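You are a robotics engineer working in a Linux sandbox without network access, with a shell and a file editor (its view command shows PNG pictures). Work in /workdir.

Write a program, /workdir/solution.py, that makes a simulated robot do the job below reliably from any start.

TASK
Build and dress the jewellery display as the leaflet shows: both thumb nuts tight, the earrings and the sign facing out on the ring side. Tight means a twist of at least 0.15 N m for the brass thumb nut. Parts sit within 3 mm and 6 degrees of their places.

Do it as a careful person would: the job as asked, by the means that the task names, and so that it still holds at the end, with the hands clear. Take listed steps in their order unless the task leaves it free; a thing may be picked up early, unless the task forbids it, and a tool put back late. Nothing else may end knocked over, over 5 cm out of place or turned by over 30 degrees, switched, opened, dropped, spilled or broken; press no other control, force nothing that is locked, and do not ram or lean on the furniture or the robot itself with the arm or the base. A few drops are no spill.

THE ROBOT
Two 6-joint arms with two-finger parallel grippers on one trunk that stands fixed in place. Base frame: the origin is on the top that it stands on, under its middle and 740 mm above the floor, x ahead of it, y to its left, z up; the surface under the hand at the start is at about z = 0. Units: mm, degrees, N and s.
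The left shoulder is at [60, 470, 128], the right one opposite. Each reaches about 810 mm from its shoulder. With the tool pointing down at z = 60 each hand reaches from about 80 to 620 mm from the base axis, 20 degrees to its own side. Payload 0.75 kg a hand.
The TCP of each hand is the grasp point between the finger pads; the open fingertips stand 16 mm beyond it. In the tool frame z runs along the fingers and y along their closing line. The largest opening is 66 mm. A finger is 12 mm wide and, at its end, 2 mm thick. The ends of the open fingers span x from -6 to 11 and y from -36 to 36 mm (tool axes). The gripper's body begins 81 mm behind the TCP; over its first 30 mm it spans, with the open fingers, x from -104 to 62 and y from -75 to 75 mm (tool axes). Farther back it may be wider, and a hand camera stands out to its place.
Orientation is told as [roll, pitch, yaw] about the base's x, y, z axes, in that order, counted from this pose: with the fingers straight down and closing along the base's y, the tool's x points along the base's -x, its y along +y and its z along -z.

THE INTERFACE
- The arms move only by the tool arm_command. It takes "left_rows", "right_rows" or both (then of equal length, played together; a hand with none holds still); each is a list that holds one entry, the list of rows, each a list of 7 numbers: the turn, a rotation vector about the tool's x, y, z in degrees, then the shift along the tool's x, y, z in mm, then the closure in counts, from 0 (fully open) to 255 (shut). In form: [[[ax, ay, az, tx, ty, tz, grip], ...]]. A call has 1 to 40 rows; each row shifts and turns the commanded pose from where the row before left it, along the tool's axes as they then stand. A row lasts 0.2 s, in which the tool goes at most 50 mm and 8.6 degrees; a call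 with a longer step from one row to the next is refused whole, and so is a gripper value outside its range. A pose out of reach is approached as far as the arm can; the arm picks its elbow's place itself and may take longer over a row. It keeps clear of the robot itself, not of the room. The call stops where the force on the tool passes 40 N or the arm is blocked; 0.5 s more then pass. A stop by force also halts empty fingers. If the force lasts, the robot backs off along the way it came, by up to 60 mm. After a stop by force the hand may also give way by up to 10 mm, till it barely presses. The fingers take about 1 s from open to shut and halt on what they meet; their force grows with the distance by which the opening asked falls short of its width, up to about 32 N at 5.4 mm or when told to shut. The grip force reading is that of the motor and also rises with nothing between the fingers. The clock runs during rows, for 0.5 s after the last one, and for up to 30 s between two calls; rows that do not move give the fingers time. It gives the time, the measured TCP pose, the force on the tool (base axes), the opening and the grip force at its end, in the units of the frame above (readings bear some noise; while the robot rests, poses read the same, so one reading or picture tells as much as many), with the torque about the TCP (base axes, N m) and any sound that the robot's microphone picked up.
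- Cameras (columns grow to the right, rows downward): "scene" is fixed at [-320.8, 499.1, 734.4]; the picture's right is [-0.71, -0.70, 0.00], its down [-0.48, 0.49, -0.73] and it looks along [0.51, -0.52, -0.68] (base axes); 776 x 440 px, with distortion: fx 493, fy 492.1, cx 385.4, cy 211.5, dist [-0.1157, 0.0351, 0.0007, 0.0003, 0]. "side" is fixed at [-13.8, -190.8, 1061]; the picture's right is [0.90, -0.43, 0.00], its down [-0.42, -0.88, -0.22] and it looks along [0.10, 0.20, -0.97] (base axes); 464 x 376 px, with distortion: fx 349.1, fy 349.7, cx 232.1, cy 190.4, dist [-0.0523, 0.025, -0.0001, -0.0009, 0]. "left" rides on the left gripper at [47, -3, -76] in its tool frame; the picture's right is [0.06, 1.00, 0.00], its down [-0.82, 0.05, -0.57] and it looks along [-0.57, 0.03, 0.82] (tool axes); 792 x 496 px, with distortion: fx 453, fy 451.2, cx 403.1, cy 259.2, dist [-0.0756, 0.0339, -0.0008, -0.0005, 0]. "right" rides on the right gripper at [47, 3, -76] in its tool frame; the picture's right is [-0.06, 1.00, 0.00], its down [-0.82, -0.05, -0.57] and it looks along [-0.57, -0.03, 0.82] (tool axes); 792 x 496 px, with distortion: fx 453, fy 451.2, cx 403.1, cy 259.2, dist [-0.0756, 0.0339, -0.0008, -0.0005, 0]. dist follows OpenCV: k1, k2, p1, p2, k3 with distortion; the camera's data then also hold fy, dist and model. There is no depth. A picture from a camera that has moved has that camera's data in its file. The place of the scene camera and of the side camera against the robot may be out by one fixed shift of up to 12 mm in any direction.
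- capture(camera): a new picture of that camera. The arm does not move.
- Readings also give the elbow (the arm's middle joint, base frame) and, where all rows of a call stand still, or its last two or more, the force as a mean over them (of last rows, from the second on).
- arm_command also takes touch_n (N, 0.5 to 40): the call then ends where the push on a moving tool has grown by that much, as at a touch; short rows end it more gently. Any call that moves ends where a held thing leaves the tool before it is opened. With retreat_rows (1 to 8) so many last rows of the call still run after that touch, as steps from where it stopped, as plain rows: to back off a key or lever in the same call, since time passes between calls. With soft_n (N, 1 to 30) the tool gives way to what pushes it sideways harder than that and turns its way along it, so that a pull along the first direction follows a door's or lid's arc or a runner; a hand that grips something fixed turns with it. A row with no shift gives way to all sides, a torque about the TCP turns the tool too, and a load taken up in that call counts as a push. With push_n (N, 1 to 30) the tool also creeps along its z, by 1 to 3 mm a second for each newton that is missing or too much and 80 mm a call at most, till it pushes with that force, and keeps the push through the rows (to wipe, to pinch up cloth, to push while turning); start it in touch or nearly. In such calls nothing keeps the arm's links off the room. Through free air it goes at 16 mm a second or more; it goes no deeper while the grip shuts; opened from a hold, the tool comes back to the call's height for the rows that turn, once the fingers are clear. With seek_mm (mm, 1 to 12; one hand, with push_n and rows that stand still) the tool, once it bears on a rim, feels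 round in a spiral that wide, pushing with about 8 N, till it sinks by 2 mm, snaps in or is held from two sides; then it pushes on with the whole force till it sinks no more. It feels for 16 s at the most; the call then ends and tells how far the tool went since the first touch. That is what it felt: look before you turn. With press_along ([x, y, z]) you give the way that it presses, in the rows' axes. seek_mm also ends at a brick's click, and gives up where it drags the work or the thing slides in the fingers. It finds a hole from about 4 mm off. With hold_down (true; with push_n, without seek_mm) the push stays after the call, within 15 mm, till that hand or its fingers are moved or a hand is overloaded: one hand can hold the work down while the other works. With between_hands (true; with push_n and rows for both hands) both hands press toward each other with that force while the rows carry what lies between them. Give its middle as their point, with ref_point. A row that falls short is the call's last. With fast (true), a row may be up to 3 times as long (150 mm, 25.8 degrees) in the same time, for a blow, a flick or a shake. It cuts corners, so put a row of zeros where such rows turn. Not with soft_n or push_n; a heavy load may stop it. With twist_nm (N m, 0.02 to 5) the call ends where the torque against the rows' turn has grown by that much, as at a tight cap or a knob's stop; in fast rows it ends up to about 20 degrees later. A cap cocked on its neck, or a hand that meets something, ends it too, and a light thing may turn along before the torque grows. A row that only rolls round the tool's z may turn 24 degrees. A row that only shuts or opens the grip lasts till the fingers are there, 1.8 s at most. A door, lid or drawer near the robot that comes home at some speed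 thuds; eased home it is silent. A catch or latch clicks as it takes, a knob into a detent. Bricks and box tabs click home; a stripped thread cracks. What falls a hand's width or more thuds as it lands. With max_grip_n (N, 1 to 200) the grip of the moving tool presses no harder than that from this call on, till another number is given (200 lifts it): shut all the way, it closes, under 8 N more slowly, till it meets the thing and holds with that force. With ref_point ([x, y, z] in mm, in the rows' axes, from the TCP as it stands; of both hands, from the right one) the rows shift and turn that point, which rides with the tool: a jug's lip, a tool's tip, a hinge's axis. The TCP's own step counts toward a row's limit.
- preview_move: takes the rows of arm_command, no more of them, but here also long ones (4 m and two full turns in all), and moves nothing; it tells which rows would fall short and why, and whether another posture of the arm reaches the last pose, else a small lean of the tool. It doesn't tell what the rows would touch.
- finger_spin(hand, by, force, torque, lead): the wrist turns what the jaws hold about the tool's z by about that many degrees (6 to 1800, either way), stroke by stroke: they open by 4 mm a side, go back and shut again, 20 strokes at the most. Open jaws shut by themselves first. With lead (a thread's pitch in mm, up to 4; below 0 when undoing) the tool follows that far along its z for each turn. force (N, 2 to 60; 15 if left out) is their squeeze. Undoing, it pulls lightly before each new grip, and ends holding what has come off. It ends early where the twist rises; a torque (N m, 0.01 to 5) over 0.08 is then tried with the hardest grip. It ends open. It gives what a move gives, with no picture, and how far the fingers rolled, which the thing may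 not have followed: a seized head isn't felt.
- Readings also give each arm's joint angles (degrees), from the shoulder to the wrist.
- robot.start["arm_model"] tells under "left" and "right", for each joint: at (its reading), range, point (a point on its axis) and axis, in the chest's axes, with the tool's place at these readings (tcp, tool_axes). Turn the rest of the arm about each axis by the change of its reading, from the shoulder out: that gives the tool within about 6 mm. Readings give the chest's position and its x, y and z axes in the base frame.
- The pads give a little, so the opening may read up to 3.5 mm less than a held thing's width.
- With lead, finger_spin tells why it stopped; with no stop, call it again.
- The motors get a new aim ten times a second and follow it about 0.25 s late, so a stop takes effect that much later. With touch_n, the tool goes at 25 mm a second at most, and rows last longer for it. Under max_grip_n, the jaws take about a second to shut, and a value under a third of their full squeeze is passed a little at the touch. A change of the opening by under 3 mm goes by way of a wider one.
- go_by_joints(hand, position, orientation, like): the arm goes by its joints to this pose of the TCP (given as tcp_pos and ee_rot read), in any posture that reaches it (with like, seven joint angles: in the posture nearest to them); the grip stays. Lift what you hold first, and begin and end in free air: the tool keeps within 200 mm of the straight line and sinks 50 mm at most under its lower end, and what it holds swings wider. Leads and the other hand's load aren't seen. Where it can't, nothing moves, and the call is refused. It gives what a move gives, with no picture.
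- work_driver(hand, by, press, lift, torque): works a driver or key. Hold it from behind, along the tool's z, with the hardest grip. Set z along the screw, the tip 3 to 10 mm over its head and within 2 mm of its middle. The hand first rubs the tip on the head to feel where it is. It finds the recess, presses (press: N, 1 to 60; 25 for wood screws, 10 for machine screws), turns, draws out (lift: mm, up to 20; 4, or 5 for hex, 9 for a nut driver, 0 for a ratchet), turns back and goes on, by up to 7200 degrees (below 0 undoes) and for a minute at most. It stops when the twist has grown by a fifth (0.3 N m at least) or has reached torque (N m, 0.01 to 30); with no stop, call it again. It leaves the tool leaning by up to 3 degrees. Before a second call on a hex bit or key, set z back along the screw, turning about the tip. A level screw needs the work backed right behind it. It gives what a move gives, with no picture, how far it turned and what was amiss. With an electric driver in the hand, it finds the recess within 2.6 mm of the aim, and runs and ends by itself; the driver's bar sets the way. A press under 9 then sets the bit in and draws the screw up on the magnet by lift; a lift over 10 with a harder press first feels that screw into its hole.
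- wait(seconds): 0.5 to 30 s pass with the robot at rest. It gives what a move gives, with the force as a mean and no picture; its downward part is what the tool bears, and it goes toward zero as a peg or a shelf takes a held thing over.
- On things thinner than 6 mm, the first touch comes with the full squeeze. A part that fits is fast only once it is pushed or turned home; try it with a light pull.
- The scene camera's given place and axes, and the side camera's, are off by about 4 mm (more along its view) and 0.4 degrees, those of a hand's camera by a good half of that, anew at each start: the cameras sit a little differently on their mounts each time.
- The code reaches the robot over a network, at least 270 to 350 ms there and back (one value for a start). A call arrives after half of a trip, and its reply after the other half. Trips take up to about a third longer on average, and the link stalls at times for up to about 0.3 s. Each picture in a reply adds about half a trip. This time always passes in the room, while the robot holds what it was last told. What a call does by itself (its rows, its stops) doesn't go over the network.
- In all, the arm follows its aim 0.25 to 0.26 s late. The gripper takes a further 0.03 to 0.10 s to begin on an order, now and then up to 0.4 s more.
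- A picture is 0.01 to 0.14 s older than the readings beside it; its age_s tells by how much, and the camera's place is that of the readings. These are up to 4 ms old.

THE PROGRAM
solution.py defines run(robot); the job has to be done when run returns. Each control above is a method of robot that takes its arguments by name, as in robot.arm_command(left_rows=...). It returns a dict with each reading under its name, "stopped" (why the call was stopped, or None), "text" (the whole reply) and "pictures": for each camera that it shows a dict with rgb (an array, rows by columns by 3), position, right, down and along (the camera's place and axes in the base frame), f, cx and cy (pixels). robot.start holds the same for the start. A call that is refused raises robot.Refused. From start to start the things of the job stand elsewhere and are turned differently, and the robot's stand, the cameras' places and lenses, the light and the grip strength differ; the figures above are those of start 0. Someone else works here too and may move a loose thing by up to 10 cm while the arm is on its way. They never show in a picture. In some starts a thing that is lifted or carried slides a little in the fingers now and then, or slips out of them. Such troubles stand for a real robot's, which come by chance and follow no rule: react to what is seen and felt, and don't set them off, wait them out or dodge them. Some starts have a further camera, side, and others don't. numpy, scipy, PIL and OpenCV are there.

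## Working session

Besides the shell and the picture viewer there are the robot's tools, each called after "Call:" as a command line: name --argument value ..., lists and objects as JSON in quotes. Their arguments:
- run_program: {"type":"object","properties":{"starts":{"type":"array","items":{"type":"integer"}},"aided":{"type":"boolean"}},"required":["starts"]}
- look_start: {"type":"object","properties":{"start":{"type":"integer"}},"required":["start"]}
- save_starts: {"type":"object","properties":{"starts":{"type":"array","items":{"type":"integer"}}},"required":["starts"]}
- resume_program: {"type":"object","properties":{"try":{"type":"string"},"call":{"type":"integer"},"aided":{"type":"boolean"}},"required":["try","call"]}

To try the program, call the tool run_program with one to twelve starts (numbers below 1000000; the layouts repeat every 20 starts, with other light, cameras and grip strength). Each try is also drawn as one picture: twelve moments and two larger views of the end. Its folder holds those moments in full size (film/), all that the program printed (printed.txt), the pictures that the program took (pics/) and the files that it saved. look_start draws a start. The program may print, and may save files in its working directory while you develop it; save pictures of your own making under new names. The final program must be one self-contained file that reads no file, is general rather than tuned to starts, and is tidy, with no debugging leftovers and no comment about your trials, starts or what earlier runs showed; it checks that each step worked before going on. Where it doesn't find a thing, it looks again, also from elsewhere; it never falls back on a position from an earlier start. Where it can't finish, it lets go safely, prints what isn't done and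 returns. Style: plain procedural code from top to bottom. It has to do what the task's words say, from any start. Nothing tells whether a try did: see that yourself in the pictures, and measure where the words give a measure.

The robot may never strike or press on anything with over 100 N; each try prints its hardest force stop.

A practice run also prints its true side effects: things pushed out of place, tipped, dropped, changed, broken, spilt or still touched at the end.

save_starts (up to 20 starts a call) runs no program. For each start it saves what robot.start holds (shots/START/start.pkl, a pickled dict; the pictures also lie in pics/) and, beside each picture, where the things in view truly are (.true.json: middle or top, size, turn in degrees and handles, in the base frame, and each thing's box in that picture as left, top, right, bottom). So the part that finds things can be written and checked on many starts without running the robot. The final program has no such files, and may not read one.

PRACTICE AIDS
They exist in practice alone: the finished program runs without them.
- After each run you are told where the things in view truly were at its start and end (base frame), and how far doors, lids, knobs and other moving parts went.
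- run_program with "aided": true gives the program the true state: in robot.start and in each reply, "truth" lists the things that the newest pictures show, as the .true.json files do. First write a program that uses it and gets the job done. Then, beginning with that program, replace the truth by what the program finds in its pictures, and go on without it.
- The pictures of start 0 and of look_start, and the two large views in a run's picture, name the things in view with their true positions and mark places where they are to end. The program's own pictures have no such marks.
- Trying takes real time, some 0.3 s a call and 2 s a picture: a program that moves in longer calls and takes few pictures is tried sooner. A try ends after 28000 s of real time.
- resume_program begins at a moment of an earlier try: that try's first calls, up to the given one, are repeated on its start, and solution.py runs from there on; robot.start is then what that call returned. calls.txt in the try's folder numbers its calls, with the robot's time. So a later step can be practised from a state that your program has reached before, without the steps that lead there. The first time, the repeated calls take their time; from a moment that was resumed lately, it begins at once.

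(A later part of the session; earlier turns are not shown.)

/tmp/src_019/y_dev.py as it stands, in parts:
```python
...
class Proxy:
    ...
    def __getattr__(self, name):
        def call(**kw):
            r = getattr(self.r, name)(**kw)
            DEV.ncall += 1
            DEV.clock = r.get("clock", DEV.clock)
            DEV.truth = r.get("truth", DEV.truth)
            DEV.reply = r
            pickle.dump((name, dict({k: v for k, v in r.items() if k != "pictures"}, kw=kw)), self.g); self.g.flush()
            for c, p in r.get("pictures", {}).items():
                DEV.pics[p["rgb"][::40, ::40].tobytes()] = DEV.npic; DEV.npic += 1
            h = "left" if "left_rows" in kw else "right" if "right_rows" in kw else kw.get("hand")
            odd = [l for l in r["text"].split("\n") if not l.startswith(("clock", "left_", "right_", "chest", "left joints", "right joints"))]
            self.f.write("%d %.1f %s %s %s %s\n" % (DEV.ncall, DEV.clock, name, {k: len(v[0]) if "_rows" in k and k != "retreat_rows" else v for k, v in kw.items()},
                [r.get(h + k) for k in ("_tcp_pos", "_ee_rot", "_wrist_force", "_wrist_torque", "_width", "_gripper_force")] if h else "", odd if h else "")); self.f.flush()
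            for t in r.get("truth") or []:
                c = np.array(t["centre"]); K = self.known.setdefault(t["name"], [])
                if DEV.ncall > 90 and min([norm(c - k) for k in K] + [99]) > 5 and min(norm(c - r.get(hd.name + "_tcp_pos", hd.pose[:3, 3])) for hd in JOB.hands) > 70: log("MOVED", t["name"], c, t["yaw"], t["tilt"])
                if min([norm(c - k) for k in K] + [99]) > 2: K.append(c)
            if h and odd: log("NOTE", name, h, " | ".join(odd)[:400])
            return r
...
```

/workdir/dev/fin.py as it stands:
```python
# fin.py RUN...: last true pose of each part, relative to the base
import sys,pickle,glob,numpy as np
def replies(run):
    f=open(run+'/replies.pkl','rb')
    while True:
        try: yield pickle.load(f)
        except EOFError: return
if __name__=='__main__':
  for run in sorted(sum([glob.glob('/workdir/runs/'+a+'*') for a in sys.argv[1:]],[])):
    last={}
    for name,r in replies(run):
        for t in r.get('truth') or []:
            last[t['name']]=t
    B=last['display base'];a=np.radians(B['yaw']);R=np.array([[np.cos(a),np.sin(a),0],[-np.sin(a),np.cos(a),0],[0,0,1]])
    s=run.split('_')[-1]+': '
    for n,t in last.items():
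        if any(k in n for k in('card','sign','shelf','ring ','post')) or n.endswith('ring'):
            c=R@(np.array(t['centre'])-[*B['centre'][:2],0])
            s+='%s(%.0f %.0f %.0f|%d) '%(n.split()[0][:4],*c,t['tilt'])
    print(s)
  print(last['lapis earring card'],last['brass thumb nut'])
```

```bash
cd /workdir; grep -n -E "NOTE|TROUBLE|MOVED" runs/024_start1000/log.txt | cut -c1-260;  grep -B8 "TROUBLE the fingers" runs/024_start1000/log.txt | grep -v SNAP | cut -c1-160; grep -E "TROUBLE|MOVED" runs/024_start{1003,1005,45}/log.txt | cut -c9-140
```

```text
241: 566.3 c246 p91 NOTE arm_command left stops so far: 1, the hardest at 40 N | stopped in row 1 (left hand): the force on the tool passed its limit at 40 N (the readings are from after the stop); the commanded pose is now the measured one
243: 567.7 c247 p91 NOTE arm_command left stops so far: 1, the hardest at 40 N
244: 567.7 c247 p91 TROUBLE the fingers didn't close on the amethyst as they should 
246: 568.8 c248 p91 NOTE arm_command right stops so far: 1, the hardest at 40 N
247: 572.6 c249 p91 NOTE arm_command left stops so far: 1, the hardest at 40 N
248: 573.8 c250 p91 NOTE arm_command left stops so far: 1, the hardest at 40 N
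249: 575.1 c251 p91 NOTE go_by_joints left stops so far: 1, the hardest at 40 N
250: 576.5 c252 p91 NOTE go_by_joints right stops so far: 1, the hardest at 40 N
252: 578.8 c253 p91 NOTE arm_command right stops so far: 1, the hardest at 40 N
253: 581.5 c254 p91 NOTE arm_command left stops so far: 1, the hardest at 40 N
254: 584.6 c256 p92 NOTE arm_command left stops so far: 1, the hardest at 40 N
255: 587.9 c258 p93 NOTE arm_command left stops so far: 1, the hardest at 40 N
256: 590.6 c260 p94 NOTE arm_command left stops so far: 1, the hardest at 40 N
257: 593.8 c262 p95 NOTE arm_command left stops so far: 1, the hardest at 40 N
258: 600.5 c264 p96 NOTE arm_command left stops so far: 1, the hardest at 40 N
259: 604.3 c266 p97 NOTE arm_command left stops so far: 1, the hardest at 40 N
260: 606.8 c268 p98 NOTE arm_command left stops so far: 1, the hardest at 40 N
261: 613.7 c270 p99 NOTE arm_command left stops so far: 1, the hardest at 40 N
262: 616.6 c271 p99 NOTE arm_command right stops so far: 1, the hardest at 40 N
263: 619.5 c273 p100 NOTE arm_command right stops so far: 1, the hardest at 40 N
264: 622.4 c275 p101 NOTE arm_command right stops so far: 1, the hardest at 40 N
265: 625.9 c277 p102 NOTE arm_command right stops so far: 1, the hardest at 40 N
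266: 629.3 c279 p103 NOTE arm_command right stops so far: 1, the hardest at 40 N
267: 633.2 c281 p104 NOTE arm_command right stops so far: 1, the hardest at 40 N
268: 636.5 c283 p105 NOTE arm_command right stops so far: 1, the hardest at 40 N
269: 639.8 c285 p106 NOTE arm_command right stops so far: 1, the hardest at 40 N
270: 647.8 c287 p107 NOTE arm_command right stops so far: 1, the hardest at 40 N
271: 650.5 c289 p108 NOTE arm_command right stops so far: 1, the hardest at 40 N
289: 666.7 c291 p109 NOTE arm_command right stops so far: 1, the hardest at 40 N
290: 671.8 c292 p109 NOTE arm_command left stops so far: 1, the hardest at 40 N
293: 674.7 c294 p110 NOTE arm_command left stops so far: 1, the hardest at 40 N
295: 676.9 c295 p110 NOTE arm_command left stops so far: 1, the hardest at 40 N
299: 679.8 c297 p111 NOTE arm_command left stops so far: 1, the hardest at 40 N
301: 682.3 c298 p111 NOTE arm_command left stops so far: 1, the hardest at 40 N
303: 684.7 c299 p111 NOTE arm_command left stops so far: 1, the hardest at 40 N
305: 687.1 c300 p111 NOTE arm_command left stops so far: 1, the hardest at 40 N
307: 689.5 c301 p111 NOTE arm_command left stops so far: 1, the hardest at 40 N
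309: 691.9 c302 p111 NOTE arm_command left stops so far: 1, the hardest at 40 N
311: 694.4 c303 p111 NOTE arm_command left stops so far: 1, the hardest at 40 N
316: 697.3 c305 p112 NOTE arm_command left stops so far: 1, the hardest at 40 N
321: 700.1 c307 p113 NOTE arm_command left stops so far: 1, the hardest at 40 N
323: 701.5 c308 p113 NOTE arm_command left stops so far: 1, the hardest at 40 N
324: 703.2 c309 p113 NOTE arm_command left stops so far: 1, the hardest at 40 N
326: 707.8 c310 p113 NOTE arm_command left stops so far: 1, the hardest at 40 N
328: 714.2 c311 p113 NOTE arm_command right stops so far: 1, the hardest at 40 N
332: 717.9 c314 p115 NOTE arm_command left stops so far: 1, the hardest at 40 N
337: 721.0 c317 p117 NOTE arm_command left stops so far: 1, the hardest at 40 N
339: 722.5 c318 p117 NOTE arm_command left stops so far: 1, the hardest at 40 N
340: 726.1 c319 p117 NOTE arm_command left stops so far: 1, the hardest at 40 N
342: 727.5 c320 p117 NOTE arm_command left stops so far: 1, the hardest at 40 N
346: 730.1 c323 p119 NOTE arm_command left stops so far: 1, the hardest at 40 N
347: 732.5 c324 p119 NOTE arm_command left stops so far: 1, the hardest at 40 N
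348: 733.7 c325 p119 NOTE arm_command left stops so far: 1, the hardest at 40 N
356: 743.0 c328 p121 NOTE arm_command left stops so far: 1, the hardest at 40 N
357: 749.6 c329 p121 NOTE arm_command right stops so far: 1, the hardest at 40 N
360: 752.6 c331 p122 NOTE arm_command right stops so far: 1, the hardest at 40 N
362: 754.4 c332 p122 NOTE arm_command right stops so far: 1, the hardest at 40 N
366: 756.4 c334 p123 NOTE arm_command right stops so far: 1, the hardest at 40 N
368: 758.4 c335 p123 NOTE arm_command right stops so far: 1, the hardest at 40 N
369: 760.0 c336 p123 NOTE arm_command right stops so far: 1, the hardest at 40 N
371: 763.5 c337 p123 NOTE arm_command right stops so far: 1, the hardest at 40 N
373: 769.8 c338 p123 NOTE arm_command left stops so far: 1, the hardest at 40 N
377: 773.3 c341 p125 NOTE arm_command right stops so far: 1, the hardest at 40 N
379: 775.7 c342 p125 NOTE arm_command right stops so far: 1, the hardest at 40 N
381: 778.1 c343 p125 NOTE arm_command right stops so far: 1, the hardest at 40 N
383: 780.6 c344 p125 NOTE arm_command right stops so far: 1, the hardest at 40 N
388: 784.1 c347 p127 NOTE arm_command right stops so far: 1, the hardest at 40 N
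393: 787.7 c350 p129 NOTE arm_command right stops so far: 1, the hardest at 40 N
395: 790.1 c351 p129 NOTE arm_command right stops so far: 1, the hardest at 40 N
397: 792.6 c352 p129 NOTE arm_command right stops so far: 1, the hardest at 40 N
402: 795.7 c355 p131 NOTE arm_command right stops so far: 1, the hardest at 40 N
404: 797.1 c356 p131 NOTE arm_command right stops so far: 1, the hardest at 40 N
406: 799.0 c357 p131 NOTE arm_command right stops so far: 1, the hardest at 40 N
408: 800.6 c358 p131 NOTE arm_command right stops so far: 1, the hardest at 40 N
410: 802.0 c359 p131 NOTE arm_command right stops so far: 1, the hardest at 40 N
411: 803.6 c360 p131 NOTE arm_command right stops so far: 1, the hardest at 40 N
413: 805.1 c361 p131 NOTE arm_command right stops so far: 1, the hardest at 40 N
417: 807.6 c364 p133 NOTE arm_command right stops so far: 1, the hardest at 40 N
418: 809.6 c365 p133 NOTE arm_command right stops so far: 1, the hardest at 40 N
419: 811.2 c366 p133 NOTE arm_command right stops so far: 1, the hardest at 40 N
428: 821.0 c369 p135 NOTE arm_command right stops so far: 1, the hardest at 40 N
429: 823.9 c370 p135 NOTE arm_command left stops so far: 1, the hardest at 40 N
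432: 826.8 c372 p136 NOTE arm_command left stops so far: 1, the hardest at 40 N
434: 829.8 c373 p136 NOTE arm_command left stops so far: 1, the hardest at 40 N
438: 832.8 c375 p137 NOTE arm_command left stops so far: 1, the hardest at 40 N
440: 835.2 c376 p137 NOTE arm_command left stops so far: 1, the hardest at 40 N
445: 837.1 c378 p138 NOTE arm_command left stops so far: 1, the hardest at 40 N
447: 838.8 c379 p138 NOTE arm_command left stops so far: 1, the hardest at 40 N
448: 840.4 c380 p138 NOTE arm_command left stops so far: 1, the hardest at 40 N
450: 843.4 c381 p138 NOTE arm_command left stops so far: 1, the hardest at 40 N
452: 848.8 c382 p138 NOTE arm_command right stops so far: 1, the hardest at 40 N
456: 852.3 c385 p140 NOTE arm_command left stops so far: 1, the hardest at 40 N
461: 855.6 c388 p142 NOTE arm_command left stops so far: 1, the hardest at 40 N
463: 857.0 c389 p142 NOTE arm_command left stops so far: 1, the hardest at 40 N
464: 859.0 c390 p142 NOTE arm_command left stops so far: 1, the hardest at 40 N
466: 860.4 c391 p142 NOTE arm_command left stops so far: 1, the hardest at 40 N
470: 862.8 c394 p144 NOTE arm_command left stops so far: 1, the hardest at 40 N
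471: 865.8 c395 p144 NOTE arm_command left stops so far: 1, the hardest at 40 N
472: 867.2 c396 p144 NOTE arm_command left stops so far: 1, the hardest at 40 N
479: 873.0 c399 p146 NOTE arm_command left stops so far: 1, the hardest at 40 N
480: 877.7 c400 p146 NOTE arm_command right stops so far: 1, the hardest at 40 N
483: 880.6 c402 p147 NOTE arm_command right stops so far: 1, the hardest at 40 N
485: 883.6 c403 p147 NOTE arm_command right stops so far: 1, the hardest at 40 N
489: 886.6 c405 p148 NOTE arm_command right stops so far: 1, the hardest at 40 N
491: 889.0 c406 p148 NOTE arm_command right stops so far: 1, the hardest at 40 N
493: 891.5 c407 p148 NOTE arm_command right stops so far: 1, the hardest at 40 N
495: 893.9 c408 p148 NOTE arm_command right stops so far: 1, the hardest at 40 N
497: 896.3 c409 p148 NOTE arm_command right stops so far: 1, the hardest at 40 N
502: 898.2 c411 p149 NOTE arm_command right stops so far: 1, the hardest at 40 N
504: 899.9 c412 p149 NOTE arm_command right stops so far: 1, the hardest at 40 N
505: 901.5 c413 p149 NOTE arm_command right stops so far: 1, the hardest at 40 N
507: 904.1 c414 p149 NOTE arm_command right stops so far: 1, the hardest at 40 N
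509: 911.5 c415 p149 NOTE arm_command left stops so far: 1, the hardest at 40 N
513: 915.1 c418 p151 NOTE arm_command right stops so far: 1, the hardest at 40 N
515: 917.5 c419 p151 NOTE arm_command right stops so far: 1, the hardest at 40 N
517: 919.9 c420 p151 NOTE arm_command right stops so far: 1, the hardest at 40 N
519: 922.3 c421 p151 NOTE arm_command right stops so far: 1, the hardest at 40 N
521: 924.8 c422 p151 NOTE arm_command right stops so far: 1, the hardest at 40 N
523: 927.2 c423 p151 NOTE arm_command right stops so far: 1, the hardest at 40 N
528: 930.4 c426 p153 NOTE arm_command right stops so far: 1, the hardest at 40 N
530: 931.8 c427 p153 NOTE arm_command right stops so far: 1, the hardest at 40 N
531: 933.8 c428 p153 NOTE arm_command right stops so far: 1, the hardest at 40 N
533: 935.2 c429 p153 NOTE arm_command right stops so far: 1, the hardest at 40 N
537: 937.8 c432 p155 NOTE arm_command right stops so far: 1, the hardest at 40 N
538: 940.8 c433 p155 NOTE arm_command right stops so far: 1, the hardest at 40 N
539: 942.2 c434 p155 NOTE arm_command right stops so far: 1, the hardest at 40 N
547: 950.3 c437 p157 NOTE arm_command left stops so far: 1, the hardest at 40 N
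548: 955.1 c438 p157 NOTE arm_command right stops so far: 1, the hardest at 40 N
551: 958.1 c440 p158 NOTE arm_command right stops so far: 1, the hardest at 40 N
553: 960.5 c441 p158 NOTE arm_command right stops so far: 1, the hardest at 40 N
555: 962.2 c442 p158 NOTE arm_command right stops so far: 1, the hardest at 40 N
559: 964.1 c444 p159 NOTE arm_command right stops so far: 1, the hardest at 40 N
561: 965.5 c445 p159 NOTE arm_command right stops so far: 1, the hardest at 40 N
562: 967.2 c446 p159 NOTE arm_command right stops so far: 1, the hardest at 40 N
564: 970.7 c447 p159 NOTE arm_command right stops so far: 1, the hardest at 40 N
566: 975.8 c448 p159 NOTE arm_command left stops so far: 1, the hardest at 40 N
570: 979.6 c451 p161 NOTE arm_command right stops so far: 1, the hardest at 40 N
572: 982.0 c452 p161 NOTE arm_command right stops so far: 1, the hardest at 40 N
577: 985.8 c455 p163 NOTE arm_command right stops so far: 1, the hardest at 40 N
579: 988.2 c456 p163 NOTE arm_command right stops so far: 1, the hardest at 40 N
584: 991.5 c459 p165 NOTE arm_command right stops so far: 1, the hardest at 40 N
586: 992.9 c460 p165 NOTE arm_command right stops so far: 1, the hardest at 40 N
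587: 995.3 c461 p165 NOTE arm_command right stops so far: 1, the hardest at 40 N
589: 996.8 c462 p165 NOTE arm_command right stops so far: 1, the hardest at 40 N
593: 999.5 c465 p167 NOTE arm_command right stops so far: 1, the hardest at 40 N
594:1001.5 c466 p167 NOTE arm_command right stops so far: 1, the hardest at 40 N
595:1002.7 c467 p167 NOTE arm_command right stops so far: 1, the hardest at 40 N
602:1010.6 c470 p169 NOTE arm_command right stops so far: 1, the hardest at 40 N
603:1014.9 c471 p169 NOTE arm_command left stops so far: 1, the hardest at 40 N
606:1017.9 c473 p170 NOTE arm_command left stops so far: 1, the hardest at 40 N
608:1020.3 c474 p170 NOTE arm_command left stops so far: 1, the hardest at 40 N
610:1021.9 c475 p170 NOTE arm_command left stops so far: 1, the hardest at 40 N
614:1024.8 c477 p171 NOTE arm_command left stops so far: 1, the hardest at 40 N
616:1027.3 c478 p171 NOTE arm_command left stops so far: 1, the hardest at 40 N
621:1029.2 c480 p172 NOTE arm_command left stops so far: 1, the hardest at 40 N
623:1030.6 c481 p172 NOTE arm_command left stops so far: 1, the hardest at 40 N
624:1032.2 c482 p172 NOTE arm_command left stops so far: 1, the hardest at 40 N
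626:1037.4 c483 p172 NOTE arm_command left stops so far: 1, the hardest at 40 N
628:1043.0 c484 p172 NOTE arm_command right stops so far: 1, the hardest at 40 N
632:1046.7 c487 p174 NOTE arm_command left stops so far: 1, the hardest at 40 N
637:1049.9 c490 p176 NOTE arm_command left stops so far: 1, the hardest at 40 N
639:1051.5 c491 p176 NOTE arm_command left stops so far: 1, the hardest at 40 N
641:1053.0 c492 p176 NOTE arm_command left stops so far: 1, the hardest at 40 N
645:1055.7 c495 p178 NOTE arm_command left stops so far: 1, the hardest at 40 N
646:1057.7 c496 p178 NOTE arm_command left stops so far: 1, the hardest at 40 N
647:1058.9 c497 p178 NOTE arm_command left stops so far: 1, the hardest at 40 N
654:1065.2 c500 p180 NOTE arm_command left stops so far: 1, the hardest at 40 N
655:1070.3 c501 p180 NOTE arm_command right stops so far: 1, the hardest at 40 N
658:1073.2 c503 p181 NOTE arm_command right stops so far: 1, the hardest at 40 N
660:1074.9 c504 p181 NOTE arm_command right stops so far: 1, the hardest at 40 N
664:1076.8 c506 p182 NOTE arm_command right stops so far: 1, the hardest at 40 N
666:1078.4 c507 p182 NOTE arm_command right stops so far: 1, the hardest at 40 N
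667:1080.0 c508 p182 NOTE arm_command right stops so far: 1, the hardest at 40 N
669:1086.5 c509 p182 NOTE arm_command right stops so far: 1, the hardest at 40 N
671:1092.9 c510 p182 NOTE arm_command left stops so far: 1, the hardest at 40 N
675:1096.6 c513 p184 NOTE arm_command right stops so far: 1, the hardest at 40 N
677:1099.2 c514 p184 NOTE arm_command right stops so far: 1, the hardest at 40 N
682:1102.8 c517 p186 NOTE arm_command right stops so far: 1, the hardest at 40 N
684:1105.3 c518 p186 NOTE arm_command right stops so far: 1, the hardest at 40 N
689:1108.5 c521 p188 NOTE arm_command right stops so far: 1, the hardest at 40 N
691:1109.9 c522 p188 NOTE arm_command right stops so far: 1, the hardest at 40 N
692:1111.3 c523 p188 NOTE arm_command right stops so far: 1, the hardest at 40 N
694:1112.8 c524 p188 NOTE arm_command right stops so far: 1, the hardest at 40 N
698:1115.2 c527 p190 NOTE arm_command right stops so far: 1, the hardest at 40 N
699:1117.2 c528 p190 NOTE arm_command right stops so far: 1, the hardest at 40 N
< truncated lines 186-386 >
...29 NOTE arm_command right stops so far: 1, the hardest at 40 N
1046:1586.4 c769 p229 NOTE arm_command right stops so far: 1, the hardest at 40 N
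1050:1589.6 c772 p231 NOTE arm_command right stops so far: 1, the hardest at 40 N
1054:1593.5 c775 p233 NOTE arm_command right stops so far: 1, the hardest at 40 N
1059:1596.9 c778 p235 NOTE arm_command right stops so far: 1, the hardest at 40 N
1061:1599.0 c779 p235 NOTE arm_command right stops so far: 1, the hardest at 40 N
1063:1600.8 c780 p235 NOTE arm_command right stops so far: 1, the hardest at 40 N
1065:1602.8 c781 p235 NOTE arm_command right stops so far: 1, the hardest at 40 N
1067:1604.6 c782 p235 NOTE arm_command right stops so far: 1, the hardest at 40 N
1068:1606.4 c783 p235 NOTE arm_command right stops so far: 1, the hardest at 40 N
1070:1607.9 c784 p235 NOTE arm_command right stops so far: 1, the hardest at 40 N
1074:1610.7 c787 p237 NOTE arm_command right stops so far: 1, the hardest at 40 N
1075:1612.7 c788 p237 NOTE arm_command right stops so far: 1, the hardest at 40 N
1076:1614.3 c789 p237 NOTE arm_command right stops so far: 1, the hardest at 40 N
1081:1614.3 c791 p239 TROUBLE the turquoise doesn't sit right 
1083:1619.3 c792 p239 NOTE arm_command left stops so far: 1, the hardest at 40 N
1084:1620.3 c793 p239 NOTE arm_command left stops so far: 1, the hardest at 40 N
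1085:1625.2 c794 p239 NOTE arm_command right stops so far: 1, the hardest at 40 N
1086:1626.2 c795 p239 NOTE arm_command right stops so far: 1, the hardest at 40 N
1087:1627.5 c796 p239 NOTE go_by_joints left stops so far: 1, the hardest at 40 N
1088:1628.8 c797 p239 NOTE go_by_joints right stops so far: 1, the hardest at 40 N
1090:1631.3 c798 p239 NOTE arm_command right stops so far: 1, the hardest at 40 N
1091:1633.7 c799 p239 NOTE arm_command left stops so far: 1, the hardest at 40 N
1092:1636.4 c801 p240 NOTE arm_command left stops so far: 1, the hardest at 40 N
1093:1639.3 c803 p241 NOTE arm_command left stops so far: 1, the hardest at 40 N
1094:1643.1 c805 p242 NOTE arm_command left stops so far: 1, the hardest at 40 N
1095:1646.4 c807 p243 NOTE arm_command left stops so far: 1, the hardest at 40 N
1096:1650.2 c809 p244 NOTE arm_command left stops so far: 1, the hardest at 40 N
1097:1655.9 c811 p245 NOTE arm_command left stops so far: 1, the hardest at 40 N
1098:1659.6 c813 p246 NOTE arm_command left stops so far: 1, the hardest at 40 N
1099:1664.2 c815 p247 NOTE arm_command left stops so far: 1, the hardest at 40 N
1100:1669.5 c817 p248 NOTE arm_command left stops so far: 1, the hardest at 40 N
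1101:1672.2 c818 p248 NOTE arm_command right stops so far: 1, the hardest at 40 N
1102:1675.1 c820 p249 NOTE arm_command right stops so far: 1, the hardest at 40 N
1103:1678.7 c822 p250 NOTE arm_command right stops so far: 1, the hardest at 40 N
1104:1682.2 c824 p251 NOTE arm_command right stops so far: 1, the hardest at 40 N
1105:1685.9 c826 p252 NOTE arm_command right stops so far: 1, the hardest at 40 N
1106:1691.1 c828 p253 NOTE arm_command right stops so far: 1, the hardest at 40 N
1107:1699.1 c830 p254 NOTE arm_command right stops so far: 1, the hardest at 40 N
1108:1702.7 c832 p255 NOTE arm_command right stops so far: 1, the hardest at 40 N
1109:1705.8 c834 p256 NOTE arm_command right stops so far: 1, the hardest at 40 N
1115:1715.1 c836 p257 NOTE arm_command right stops so far: 1, the hardest at 40 N
1116:1719.1 c837 p257 NOTE arm_command left stops so far: 1, the hardest at 40 N
1119:1722.1 c839 p258 NOTE arm_command left stops so far: 1, the hardest at 40 N
1121:1723.9 c840 p258 NOTE arm_command left stops so far: 1, the hardest at 40 N
1125:1725.8 c842 p259 NOTE arm_command left stops so far: 1, the hardest at 40 N
1127:1727.8 c843 p259 NOTE arm_command left stops so far: 1, the hardest at 40 N
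1128:1729.4 c844 p259 NOTE arm_command left stops so far: 1, the hardest at 40 N
1130:1735.5 c845 p259 NOTE arm_command left stops so far: 1, the hardest at 40 N
1132:1743.3 c846 p259 NOTE arm_command right stops so far: 1, the hardest at 40 N
1136:1747.1 c849 p261 NOTE arm_command left stops so far: 1, the hardest at 40 N
1141:1750.6 c852 p263 NOTE arm_command left stops so far: 1, the hardest at 40 N
1143:1752.0 c853 p263 NOTE arm_command left stops so far: 1, the hardest at 40 N
1145:1753.8 c854 p263 NOTE arm_command left stops so far: 1, the hardest at 40 N
1147:1755.5 c855 p263 NOTE arm_command left stops so far: 1, the hardest at 40 N
1149:1757.1 c856 p263 NOTE arm_command left stops so far: 1, the hardest at 40 N
1150:1758.7 c857 p263 NOTE arm_command left stops so far: 1, the hardest at 40 N
1152:1760.1 c858 p263 NOTE arm_command left stops so far: 1, the hardest at 40 N
1156:1763.0 c861 p265 NOTE arm_command left stops so far: 1, the hardest at 40 N
1157:1765.0 c862 p265 NOTE arm_command left stops so far: 1, the hardest at 40 N
1158:1766.8 c863 p265 NOTE arm_command left stops so far: 1, the hardest at 40 N
1165:1773.1 c866 p267 NOTE arm_command left stops so far: 1, the hardest at 40 N
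1166:1779.7 c867 p267 NOTE arm_command right stops so far: 1, the hardest at 40 N
1169:1782.6 c869 p268 NOTE arm_command right stops so far: 1, the hardest at 40 N
1171:1784.2 c870 p268 NOTE arm_command right stops so far: 1, the hardest at 40 N
1175:1786.2 c872 p269 NOTE arm_command right stops so far: 1, the hardest at 40 N
1177:1788.2 c873 p269 NOTE arm_command right stops so far: 1, the hardest at 40 N
1178:1789.6 c874 p269 NOTE arm_command right stops so far: 1, the hardest at 40 N
1180:1794.6 c875 p269 NOTE arm_command right stops so far: 1, the hardest at 40 N
1182:1802.8 c876 p269 NOTE arm_command left stops so far: 1, the hardest at 40 N
1186:1806.6 c879 p271 NOTE arm_command right stops so far: 1, the hardest at 40 N
1188:1809.1 c880 p271 NOTE arm_command right stops so far: 1, the hardest at 40 N
1190:1811.5 c881 p271 NOTE arm_command right stops so far: 1, the hardest at 40 N
1192:1813.9 c882 p271 NOTE arm_command right stops so far: 1, the hardest at 40 N
1194:1816.3 c883 p271 NOTE arm_command right stops so far: 1, the hardest at 40 N
1196:1818.8 c884 p271 NOTE arm_command right stops so far: 1, the hardest at 40 N
1201:1822.7 c887 p273 NOTE arm_command right stops so far: 1, the hardest at 40 N
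1206:1826.1 c890 p275 NOTE arm_command right stops so far: 1, the hardest at 40 N
1208:1827.5 c891 p275 NOTE arm_command right stops so far: 1, the hardest at 40 N
1210:1829.3 c892 p275 NOTE arm_command right stops so far: 1, the hardest at 40 N
1212:1831.2 c893 p275 NOTE arm_command right stops so far: 1, the hardest at 40 N
1214:1832.8 c894 p275 NOTE arm_command right stops so far: 1, the hardest at 40 N
1215:1834.4 c895 p275 NOTE arm_command right stops so far: 1, the hardest at 40 N
1217:1835.8 c896 p275 NOTE arm_command right stops so far: 1, the hardest at 40 N
1221:1838.7 c899 p277 NOTE arm_command right stops so far: 1, the hardest at 40 N
1222:1840.7 c900 p277 NOTE arm_command right stops so far: 1, the hardest at 40 N
1223:1842.1 c901 p277 NOTE arm_command right stops so far: 1, the hardest at 40 N
1230:1851.5 c904 p279 NOTE arm_command left stops so far: 1, the hardest at 40 N
1231:1854.7 c905 p279 NOTE arm_command right stops so far: 1, the hardest at 40 N
1234:1857.6 c907 p280 NOTE arm_command right stops so far: 1, the hardest at 40 N
1236:1859.3 c908 p280 NOTE arm_command right stops so far: 1, the hardest at 40 N
1240:1862.2 c910 p281 NOTE arm_command right stops so far: 1, the hardest at 40 N
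1242:1864.6 c911 p281 NOTE arm_command right stops so far: 1, the hardest at 40 N
1247:1866.5 c913 p282 NOTE arm_command right stops so far: 1, the hardest at 40 N
1249:1868.6 c914 p282 NOTE arm_command right stops so far: 1, the hardest at 40 N
1250:1870.0 c915 p282 NOTE arm_command right stops so far: 1, the hardest at 40 N
1252:1872.0 c916 p282 NOTE arm_command right stops so far: 1, the hardest at 40 N
1257:1875.5 c918 p283 NOTE arm_command right stops so far: 1, the hardest at 40 N
1262:1878.1 c920 p284 NOTE arm_command right stops so far: 1, the hardest at 40 N
1264:1879.3 c921 p284 NOTE arm_command right stops so far: 1, the hardest at 40 N
1266:1881.4 c922 p284 NOTE arm_command right stops so far: 1, the hardest at 40 N
1268:1883.4 c923 p284 NOTE arm_command right stops so far: 1, the hardest at 40 N
1270:1885.0 c924 p284 NOTE arm_command right stops so far: 1, the hardest at 40 N
1271:1886.4 c925 p284 NOTE arm_command right stops so far: 1, the hardest at 40 N
1273:1887.8 c926 p284 NOTE arm_command right stops so far: 1, the hardest at 40 N
1277:1889.8 c928 p285 NOTE arm_command right stops so far: 1, the hardest at 40 N
1278:1891.8 c929 p285 NOTE arm_command right stops so far: 1, the hardest at 40 N
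1279:1893.4 c930 p285 NOTE arm_command right stops so far: 1, the hardest at 40 N
1281:1895.7 c931 p285 NOTE arm_command right stops so far: 1, the hardest at 40 N
1284:1898.6 c933 p286 NOTE arm_command right stops so far: 1, the hardest at 40 N
1286:1900.4 c934 p286 NOTE arm_command right stops so far: 1, the hardest at 40 N
1290:1902.4 c936 p287 NOTE arm_command right stops so far: 1, the hardest at 40 N
1292:1904.4 c937 p287 NOTE arm_command right stops so far: 1, the hardest at 40 N
1293:1906.0 c938 p287 NOTE arm_command right stops so far: 1, the hardest at 40 N
1295:1910.3 c939 p287 NOTE arm_command right stops so far: 1, the hardest at 40 N
1297:1917.4 c940 p287 NOTE arm_command left stops so far: 1, the hardest at 40 N
1301:1921.3 c943 p289 NOTE arm_command right stops so far: 1, the hardest at 40 N
1306:1924.7 c946 p291 NOTE arm_command right stops so far: 1, the hardest at 40 N
1308:1925.9 c947 p291 NOTE arm_command right stops so far: 1, the hardest at 40 N
1310:1927.8 c948 p291 NOTE arm_command right stops so far: 1, the hardest at 40 N
1312:1929.5 c949 p291 NOTE arm_command right stops so far: 1, the hardest at 40 N
1314:1931.1 c950 p291 NOTE arm_command right stops so far: 1, the hardest at 40 N
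1315:1932.7 c951 p291 NOTE arm_command right stops so far: 1, the hardest at 40 N
1317:1934.1 c952 p291 NOTE arm_command right stops so far: 1, the hardest at 40 N
1321:1936.9 c955 p293 NOTE arm_command right stops so far: 1, the hardest at 40 N
1322:1939.0 c956 p293 NOTE arm_command right stops so far: 1, the hardest at 40 N
1323:1941.4 c957 p293 NOTE arm_command right stops so far: 1, the hardest at 40 N
1329:1947.3 c960 p295 NOTE arm_command right stops so far: 1, the hardest at 40 N
1330:1951.7 c961 p295 NOTE arm_command left stops so far: 1, the hardest at 40 N
1333:1954.7 c963 p296 NOTE arm_command left stops so far: 1, the hardest at 40 N
1335:1956.5 c964 p296 NOTE arm_command left stops so far: 1, the hardest at 40 N
1339:1958.8 c966 p297 NOTE arm_command left stops so far: 1, the hardest at 40 N
1340:1961.2 c967 p297 NOTE arm_command left stops so far: 1, the hardest at 40 N
1342:1963.8 c968 p297 NOTE arm_command left stops so far: 1, the hardest at 40 N
1344:1965.4 c969 p297 NOTE arm_command left stops so far: 1, the hardest at 40 N
1345:1967.4 c970 p297 NOTE arm_command left stops so far: 1, the hardest at 40 N
1346:1968.7 c971 p297 NOTE arm_command left stops so far: 1, the hardest at 40 N
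1347:1972.8 c972 p297 NOTE arm_command left stops so far: 1, the hardest at 40 N
1348:1977.1 c973 p297 NOTE arm_command right stops so far: 1, the hardest at 40 N
1351:1980.1 c975 p298 NOTE arm_command right stops so far: 1, the hardest at 40 N
1353:1981.9 c976 p298 NOTE arm_command right stops so far: 1, the hardest at 40 N
1357:1984.9 c978 p299 NOTE arm_command right stops so far: 1, the hardest at 40 N
1362:1987.1 c980 p300 NOTE arm_command right stops so far: 1, the hardest at 40 N
1363:1989.3 c981 p300 NOTE arm_command right stops so far: 1, the hardest at 40 N
1365:1991.9 c982 p300 NOTE arm_command right stops so far: 1, the hardest at 40 N
1367:1993.5 c983 p300 NOTE arm_command right stops so far: 1, the hardest at 40 N
1368:1995.6 c984 p300 NOTE arm_command right stops so far: 1, the hardest at 40 N
1369:1996.8 c985 p300 NOTE arm_command right stops so far: 1, the hardest at 40 N
1370:1999.2 c986 p300 NOTE arm_command right stops so far: 1, the hardest at 40 N
1373:2002.2 c988 p301 NOTE arm_command right stops so far: 1, the hardest at 40 N
1375:2004.0 c989 p301 NOTE arm_command right stops so far: 1, the hardest at 40 N
1379:2007.0 c991 p302 NOTE arm_command right stops so far: 1, the hardest at 40 N
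1384:2009.2 c993 p303 NOTE arm_command right stops so far: 1, the hardest at 40 N
1385:2011.6 c994 p303 NOTE arm_command right stops so far: 1, the hardest at 40 N
1387:2014.2 c995 p303 NOTE arm_command right stops so far: 1, the hardest at 40 N
1389:2015.9 c996 p303 NOTE arm_command right stops so far: 1, the hardest at 40 N
1390:2017.9 c997 p303 NOTE arm_command right stops so far: 1, the hardest at 40 N
1391:2019.1 c998 p303 NOTE arm_command right stops so far: 1, the hardest at 40 N
1393:2027.5 c999 p303 NOTE arm_command right stops so far: 1, the hardest at 40 N
1395:2032.6 c1000 p303 NOTE arm_command left stops so far: 1, the hardest at 40 N
1399:2038.6 c1003 p305 NOTE arm_command left stops so far: 1, the hardest at 40 N
1400:2039.6 c1004 p305 NOTE arm_command left stops so far: 1, the hardest at 40 N
1401:2048.1 c1005 p305 NOTE arm_command right stops so far: 1, the hardest at 40 N
1402:2049.1 c1006 p305 NOTE arm_command right stops so far: 1, the hardest at 40 N
 562.1 c243 p90 settle 2.96 [-0.08 -0.14 -0.35  0.    0.08 -0.25] [-0.22  0.32  0.47 -0.28 -0.24 -0.21]
 564.5 c244 p90 settle 1.62 [ 0.07 -0.42 -0.04  0.08  0.12  0.24] [-0.24  0.43  0.48 -0.3  -0.27 -0.27]
 564.5 c245 p91 measure [ 0.46  0.01 -1.32] | amethyst 0.92/1.00
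 564.5 c245 p91 at grip [ 0.18  0.95 -1.3  -0.12 -0.33  0.32]
 566.3 c246 p91 NOTE arm_command left stops so far: 1, the hardest at 40 N | stopped in row 1 (left hand): the force on the tool passed its limit at 40 N (the r
 566.3 c246 p91 gripped amethyst 11 27.20 0.20
 567.7 c247 p91 NOTE arm_command left stops so far: 1, the hardest at 40 N
 567.7 c247 p91 TROUBLE the fingers didn't close on the amethyst as they should 
_start1003/log.txt: 378.0 c157 p65 TROUBLE the cone isn't where it was expected 
_start1003/log.txt: 748.3 c336 p132 MOVED turquoise earring card [ 295. -372.   41.] -90.00 7
_start1003/log.txt: 748.3 c336 p132 MOVED carnelian earring card [ 366. -287.   41.] -90.00 7
_start1003/log.txt: 748.3 c336 p132 MOVED lapis earring card [ 296. -287.   41.] -90.00 7
_start1005/log.txt: 832.3 c397 p149 MOVED brass thumb nut [ 507. -215.    8.] -120.00 0
_start1005/log.txt: 832.3 c397 p149 TROUBLE the nut isn't where it was expected 
_start1005/log.txt:1383.0 c678 p199 MOVED carnelian earring card [ 355. -288.   41.] -86.00 2
_start1005/log.txt:1445.7 c711 p210 MOVED lapis earring card [ 281. -294.   41.] -86.00 7
_start45/log.txt: 929.5 c444 p164 MOVED brass thumb nut [ 609. -277.    8.] -67.00 0
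_start45/log.txt: 929.5 c445 p165 TROUBLE the nut isn't where it was expected 
```

```bash
cd /workdir; sed -i 's/("clock", "left_", "right_", "chest", "left joints", "right joints")/("clock", "left_", "right_", "chest", "left joints", "right joints", "stops so far")/' src/y_dev.py; sed -i '/NOTE .* stops so far: 1, the hardest at 40 N$/d' runs/024_start1000/log.txt
for r in runs/0{19,21,24}*; do s=${r##*start}; echo "$((s%20)) $s $(grep 'at nut' $r/log.txt | awk '{if(NR==1)f=$NF; if($NF>m)m=$NF} END{print m+0}') $(grep -c 'held thing left' $r/log.txt)"; done | sort -n | awk '{printf "L%s s%s lean %.0f pop %s; ", $1,$2,$3,$4}'; echo; sed -n 238,247p runs/024_start1000/trace.txt | cut -c1-150; python - <<'E'
import sys; sys.path.insert(0,'dev')
from fin import replies
last=None;o=[]
for i,(n,r) in enumerate(replies('runs/024_start1010')):
    for t in r.get('truth') or []:
        if 'post' in t['name'] and t['centre'][1]>0 and 484<i<600:
            k=(t['centre'][2])
            if k!=last: o.append((i,t['centre'],t['tilt']))
            last=k
print(o)
E
```

```text
L0 s1000 lean 0 pop 0; L0 s20 lean 0 pop 0; L1 s1001 lean 1 pop 0; L1 s21 lean 0 pop 0; L2 s1002 lean 0 pop 0; L2 s22 lean 0 pop 0; L3 s1003 lean 0 pop 0; L3 s23 lean 0 pop 0; L4 s1004 lean 1 pop 0; L4 s24 lean 2 pop 0; L5 s1005 lean 0 pop 0; L5 s45 lean 0 pop 0; L5 s45 lean 1 pop 0; L6 s1006 lean 0 pop 0; L6 s26 lean 0 pop 0; L7 s1007 lean 0 pop 0; L7 s27 lean 0 pop 0; L8 s1008 lean 0 pop 0; L8 s28 lean 0 pop 0; L9 s1009 lean 4 pop 0; L9 s29 lean 2 pop 0; L10 s1010 lean 17 pop 1; L10 s30 lean 10 pop 0; L10 s50 lean 11 pop 0; L11 s31 lean 0 pop 0; L12 s32 lean 1 pop 0; L12 s52 lean 1 pop 0; L13 s33 lean 1 pop 0; L13 s53 lean 1 pop 0; L14 s34 lean 0 pop 0; L15 s35 lean 0 pop 0; L16 s36 lean 0 pop 0; L16 s56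 lean 0 pop 0; L17 s37 lean 2 pop 0; L18 s38 lean 0 pop 0; L19 s39 lean 0 pop 0; 
238 550.0 arm_command {'left_rows': 8} [[136.1, 324.5, 14.3], [2.4, 17.2, -67.6], [3.7, -2.0, 14.6], [0.14, -0.24, -0.08], 48.8, 0.3] []
239 552.4 arm_command {'left_rows': 8} [[136.6, 324.7, 14.3], [2.5, 17.2, -67.5], [4.3, 0.0, 14.7], [0.07, -0.23, -0.08], 48.9, 0.6] []
240 554.8 arm_command {'left_rows': 8} [[137.0, 324.0, 14.2], [2.5, 17.2, -67.5], [3.5, -1.1, 16.9], [0.23, -0.26, -0.14], 48.6, 0.7] []
241 557.3 arm_command {'left_rows': 8} [[137.4, 323.6, 14.1], [2.5, 17.2, -67.6], [2.2, -1.9, 21.1], [0.31, -0.32, -0.14], 48.5, 0.2] []
242 559.7 arm_command {'left_rows': 8} [[137.5, 323.2, 14.2], [2.6, 16.9, -67.5], [1.9, 1.5, 26.5], [0.15, -0.55, -0.06], 48.6, 0.6] []
243 562.1 arm_command {'left_rows': 8} [[136.4, 322.4, 14.1], [2.5, 17.1, -67.3], [3.0, 1.8, 25.8], [0.11, -0.55, -0.08], 49.0, 1.2] []
244 564.5 arm_command {'left_rows': 8} [[136.2, 324.4, 14.2], [2.4, 17.2, -67.7], [2.0, 1.3, 26.5], [0.13, -0.59, -0.18], 48.7, 0.0] []
245 564.5 capture {'camera': 'left'}  
246 566.3 arm_command {'left_rows': 1} [[136.0, 325.7, 14.3], [2.5, 17.7, -67.3], [-1.8, 1.0, 0.4], [-0.09, 0.05, -0.02], 27.2, 0.2] ['stops so far: 1
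247 567.7 arm_command {'left_rows': 1} [[137.1, 326.0, 14.3], [2.8, 17.8, -67.5], [-0.3, 1.1, 0.7], [-0.11, -0.01, -0.03], 48.5, 0.2] ['stops so far: 
[(485, [483.0, 62.0, 70.0], 0), (548, [493.0, 58.0, 74.0], 1), (549, [497.0, 56.0, 75.0], 5), (550, [501.0, 56.0, 70.0], 0), (564, [500.0, 56.0, 71.0], 2), (565, [504.0, 54.0, 76.0], 4), (566, [507.0, 54.0, 70.0], 0), (581, [506.0, 54.0, 71.0], 2), (582, [505.0, 53.0, 74.0], 3), (583, [505.0, 52.0, 75.0], 3), (586, [504.0, 52.0, 76.0], 4), (587, [504.0, 52.0, 77.0], 4), (588, [504.0, 52.0, 78.0], 5), (589, [504.0, 51.0, 79.0], 5), (592, [504.0, 51.0, 80.0], 5), (593, [504.0, 51.0, 81.0], 5), (594, [504.0, 51.0, 79.0], 5), (595, [504.0, 51.0, 82.0], 5), (596, [504.0, 51.0, 81.0], 5), (598, [504.0, 51.0, 78.0], 5)]
```

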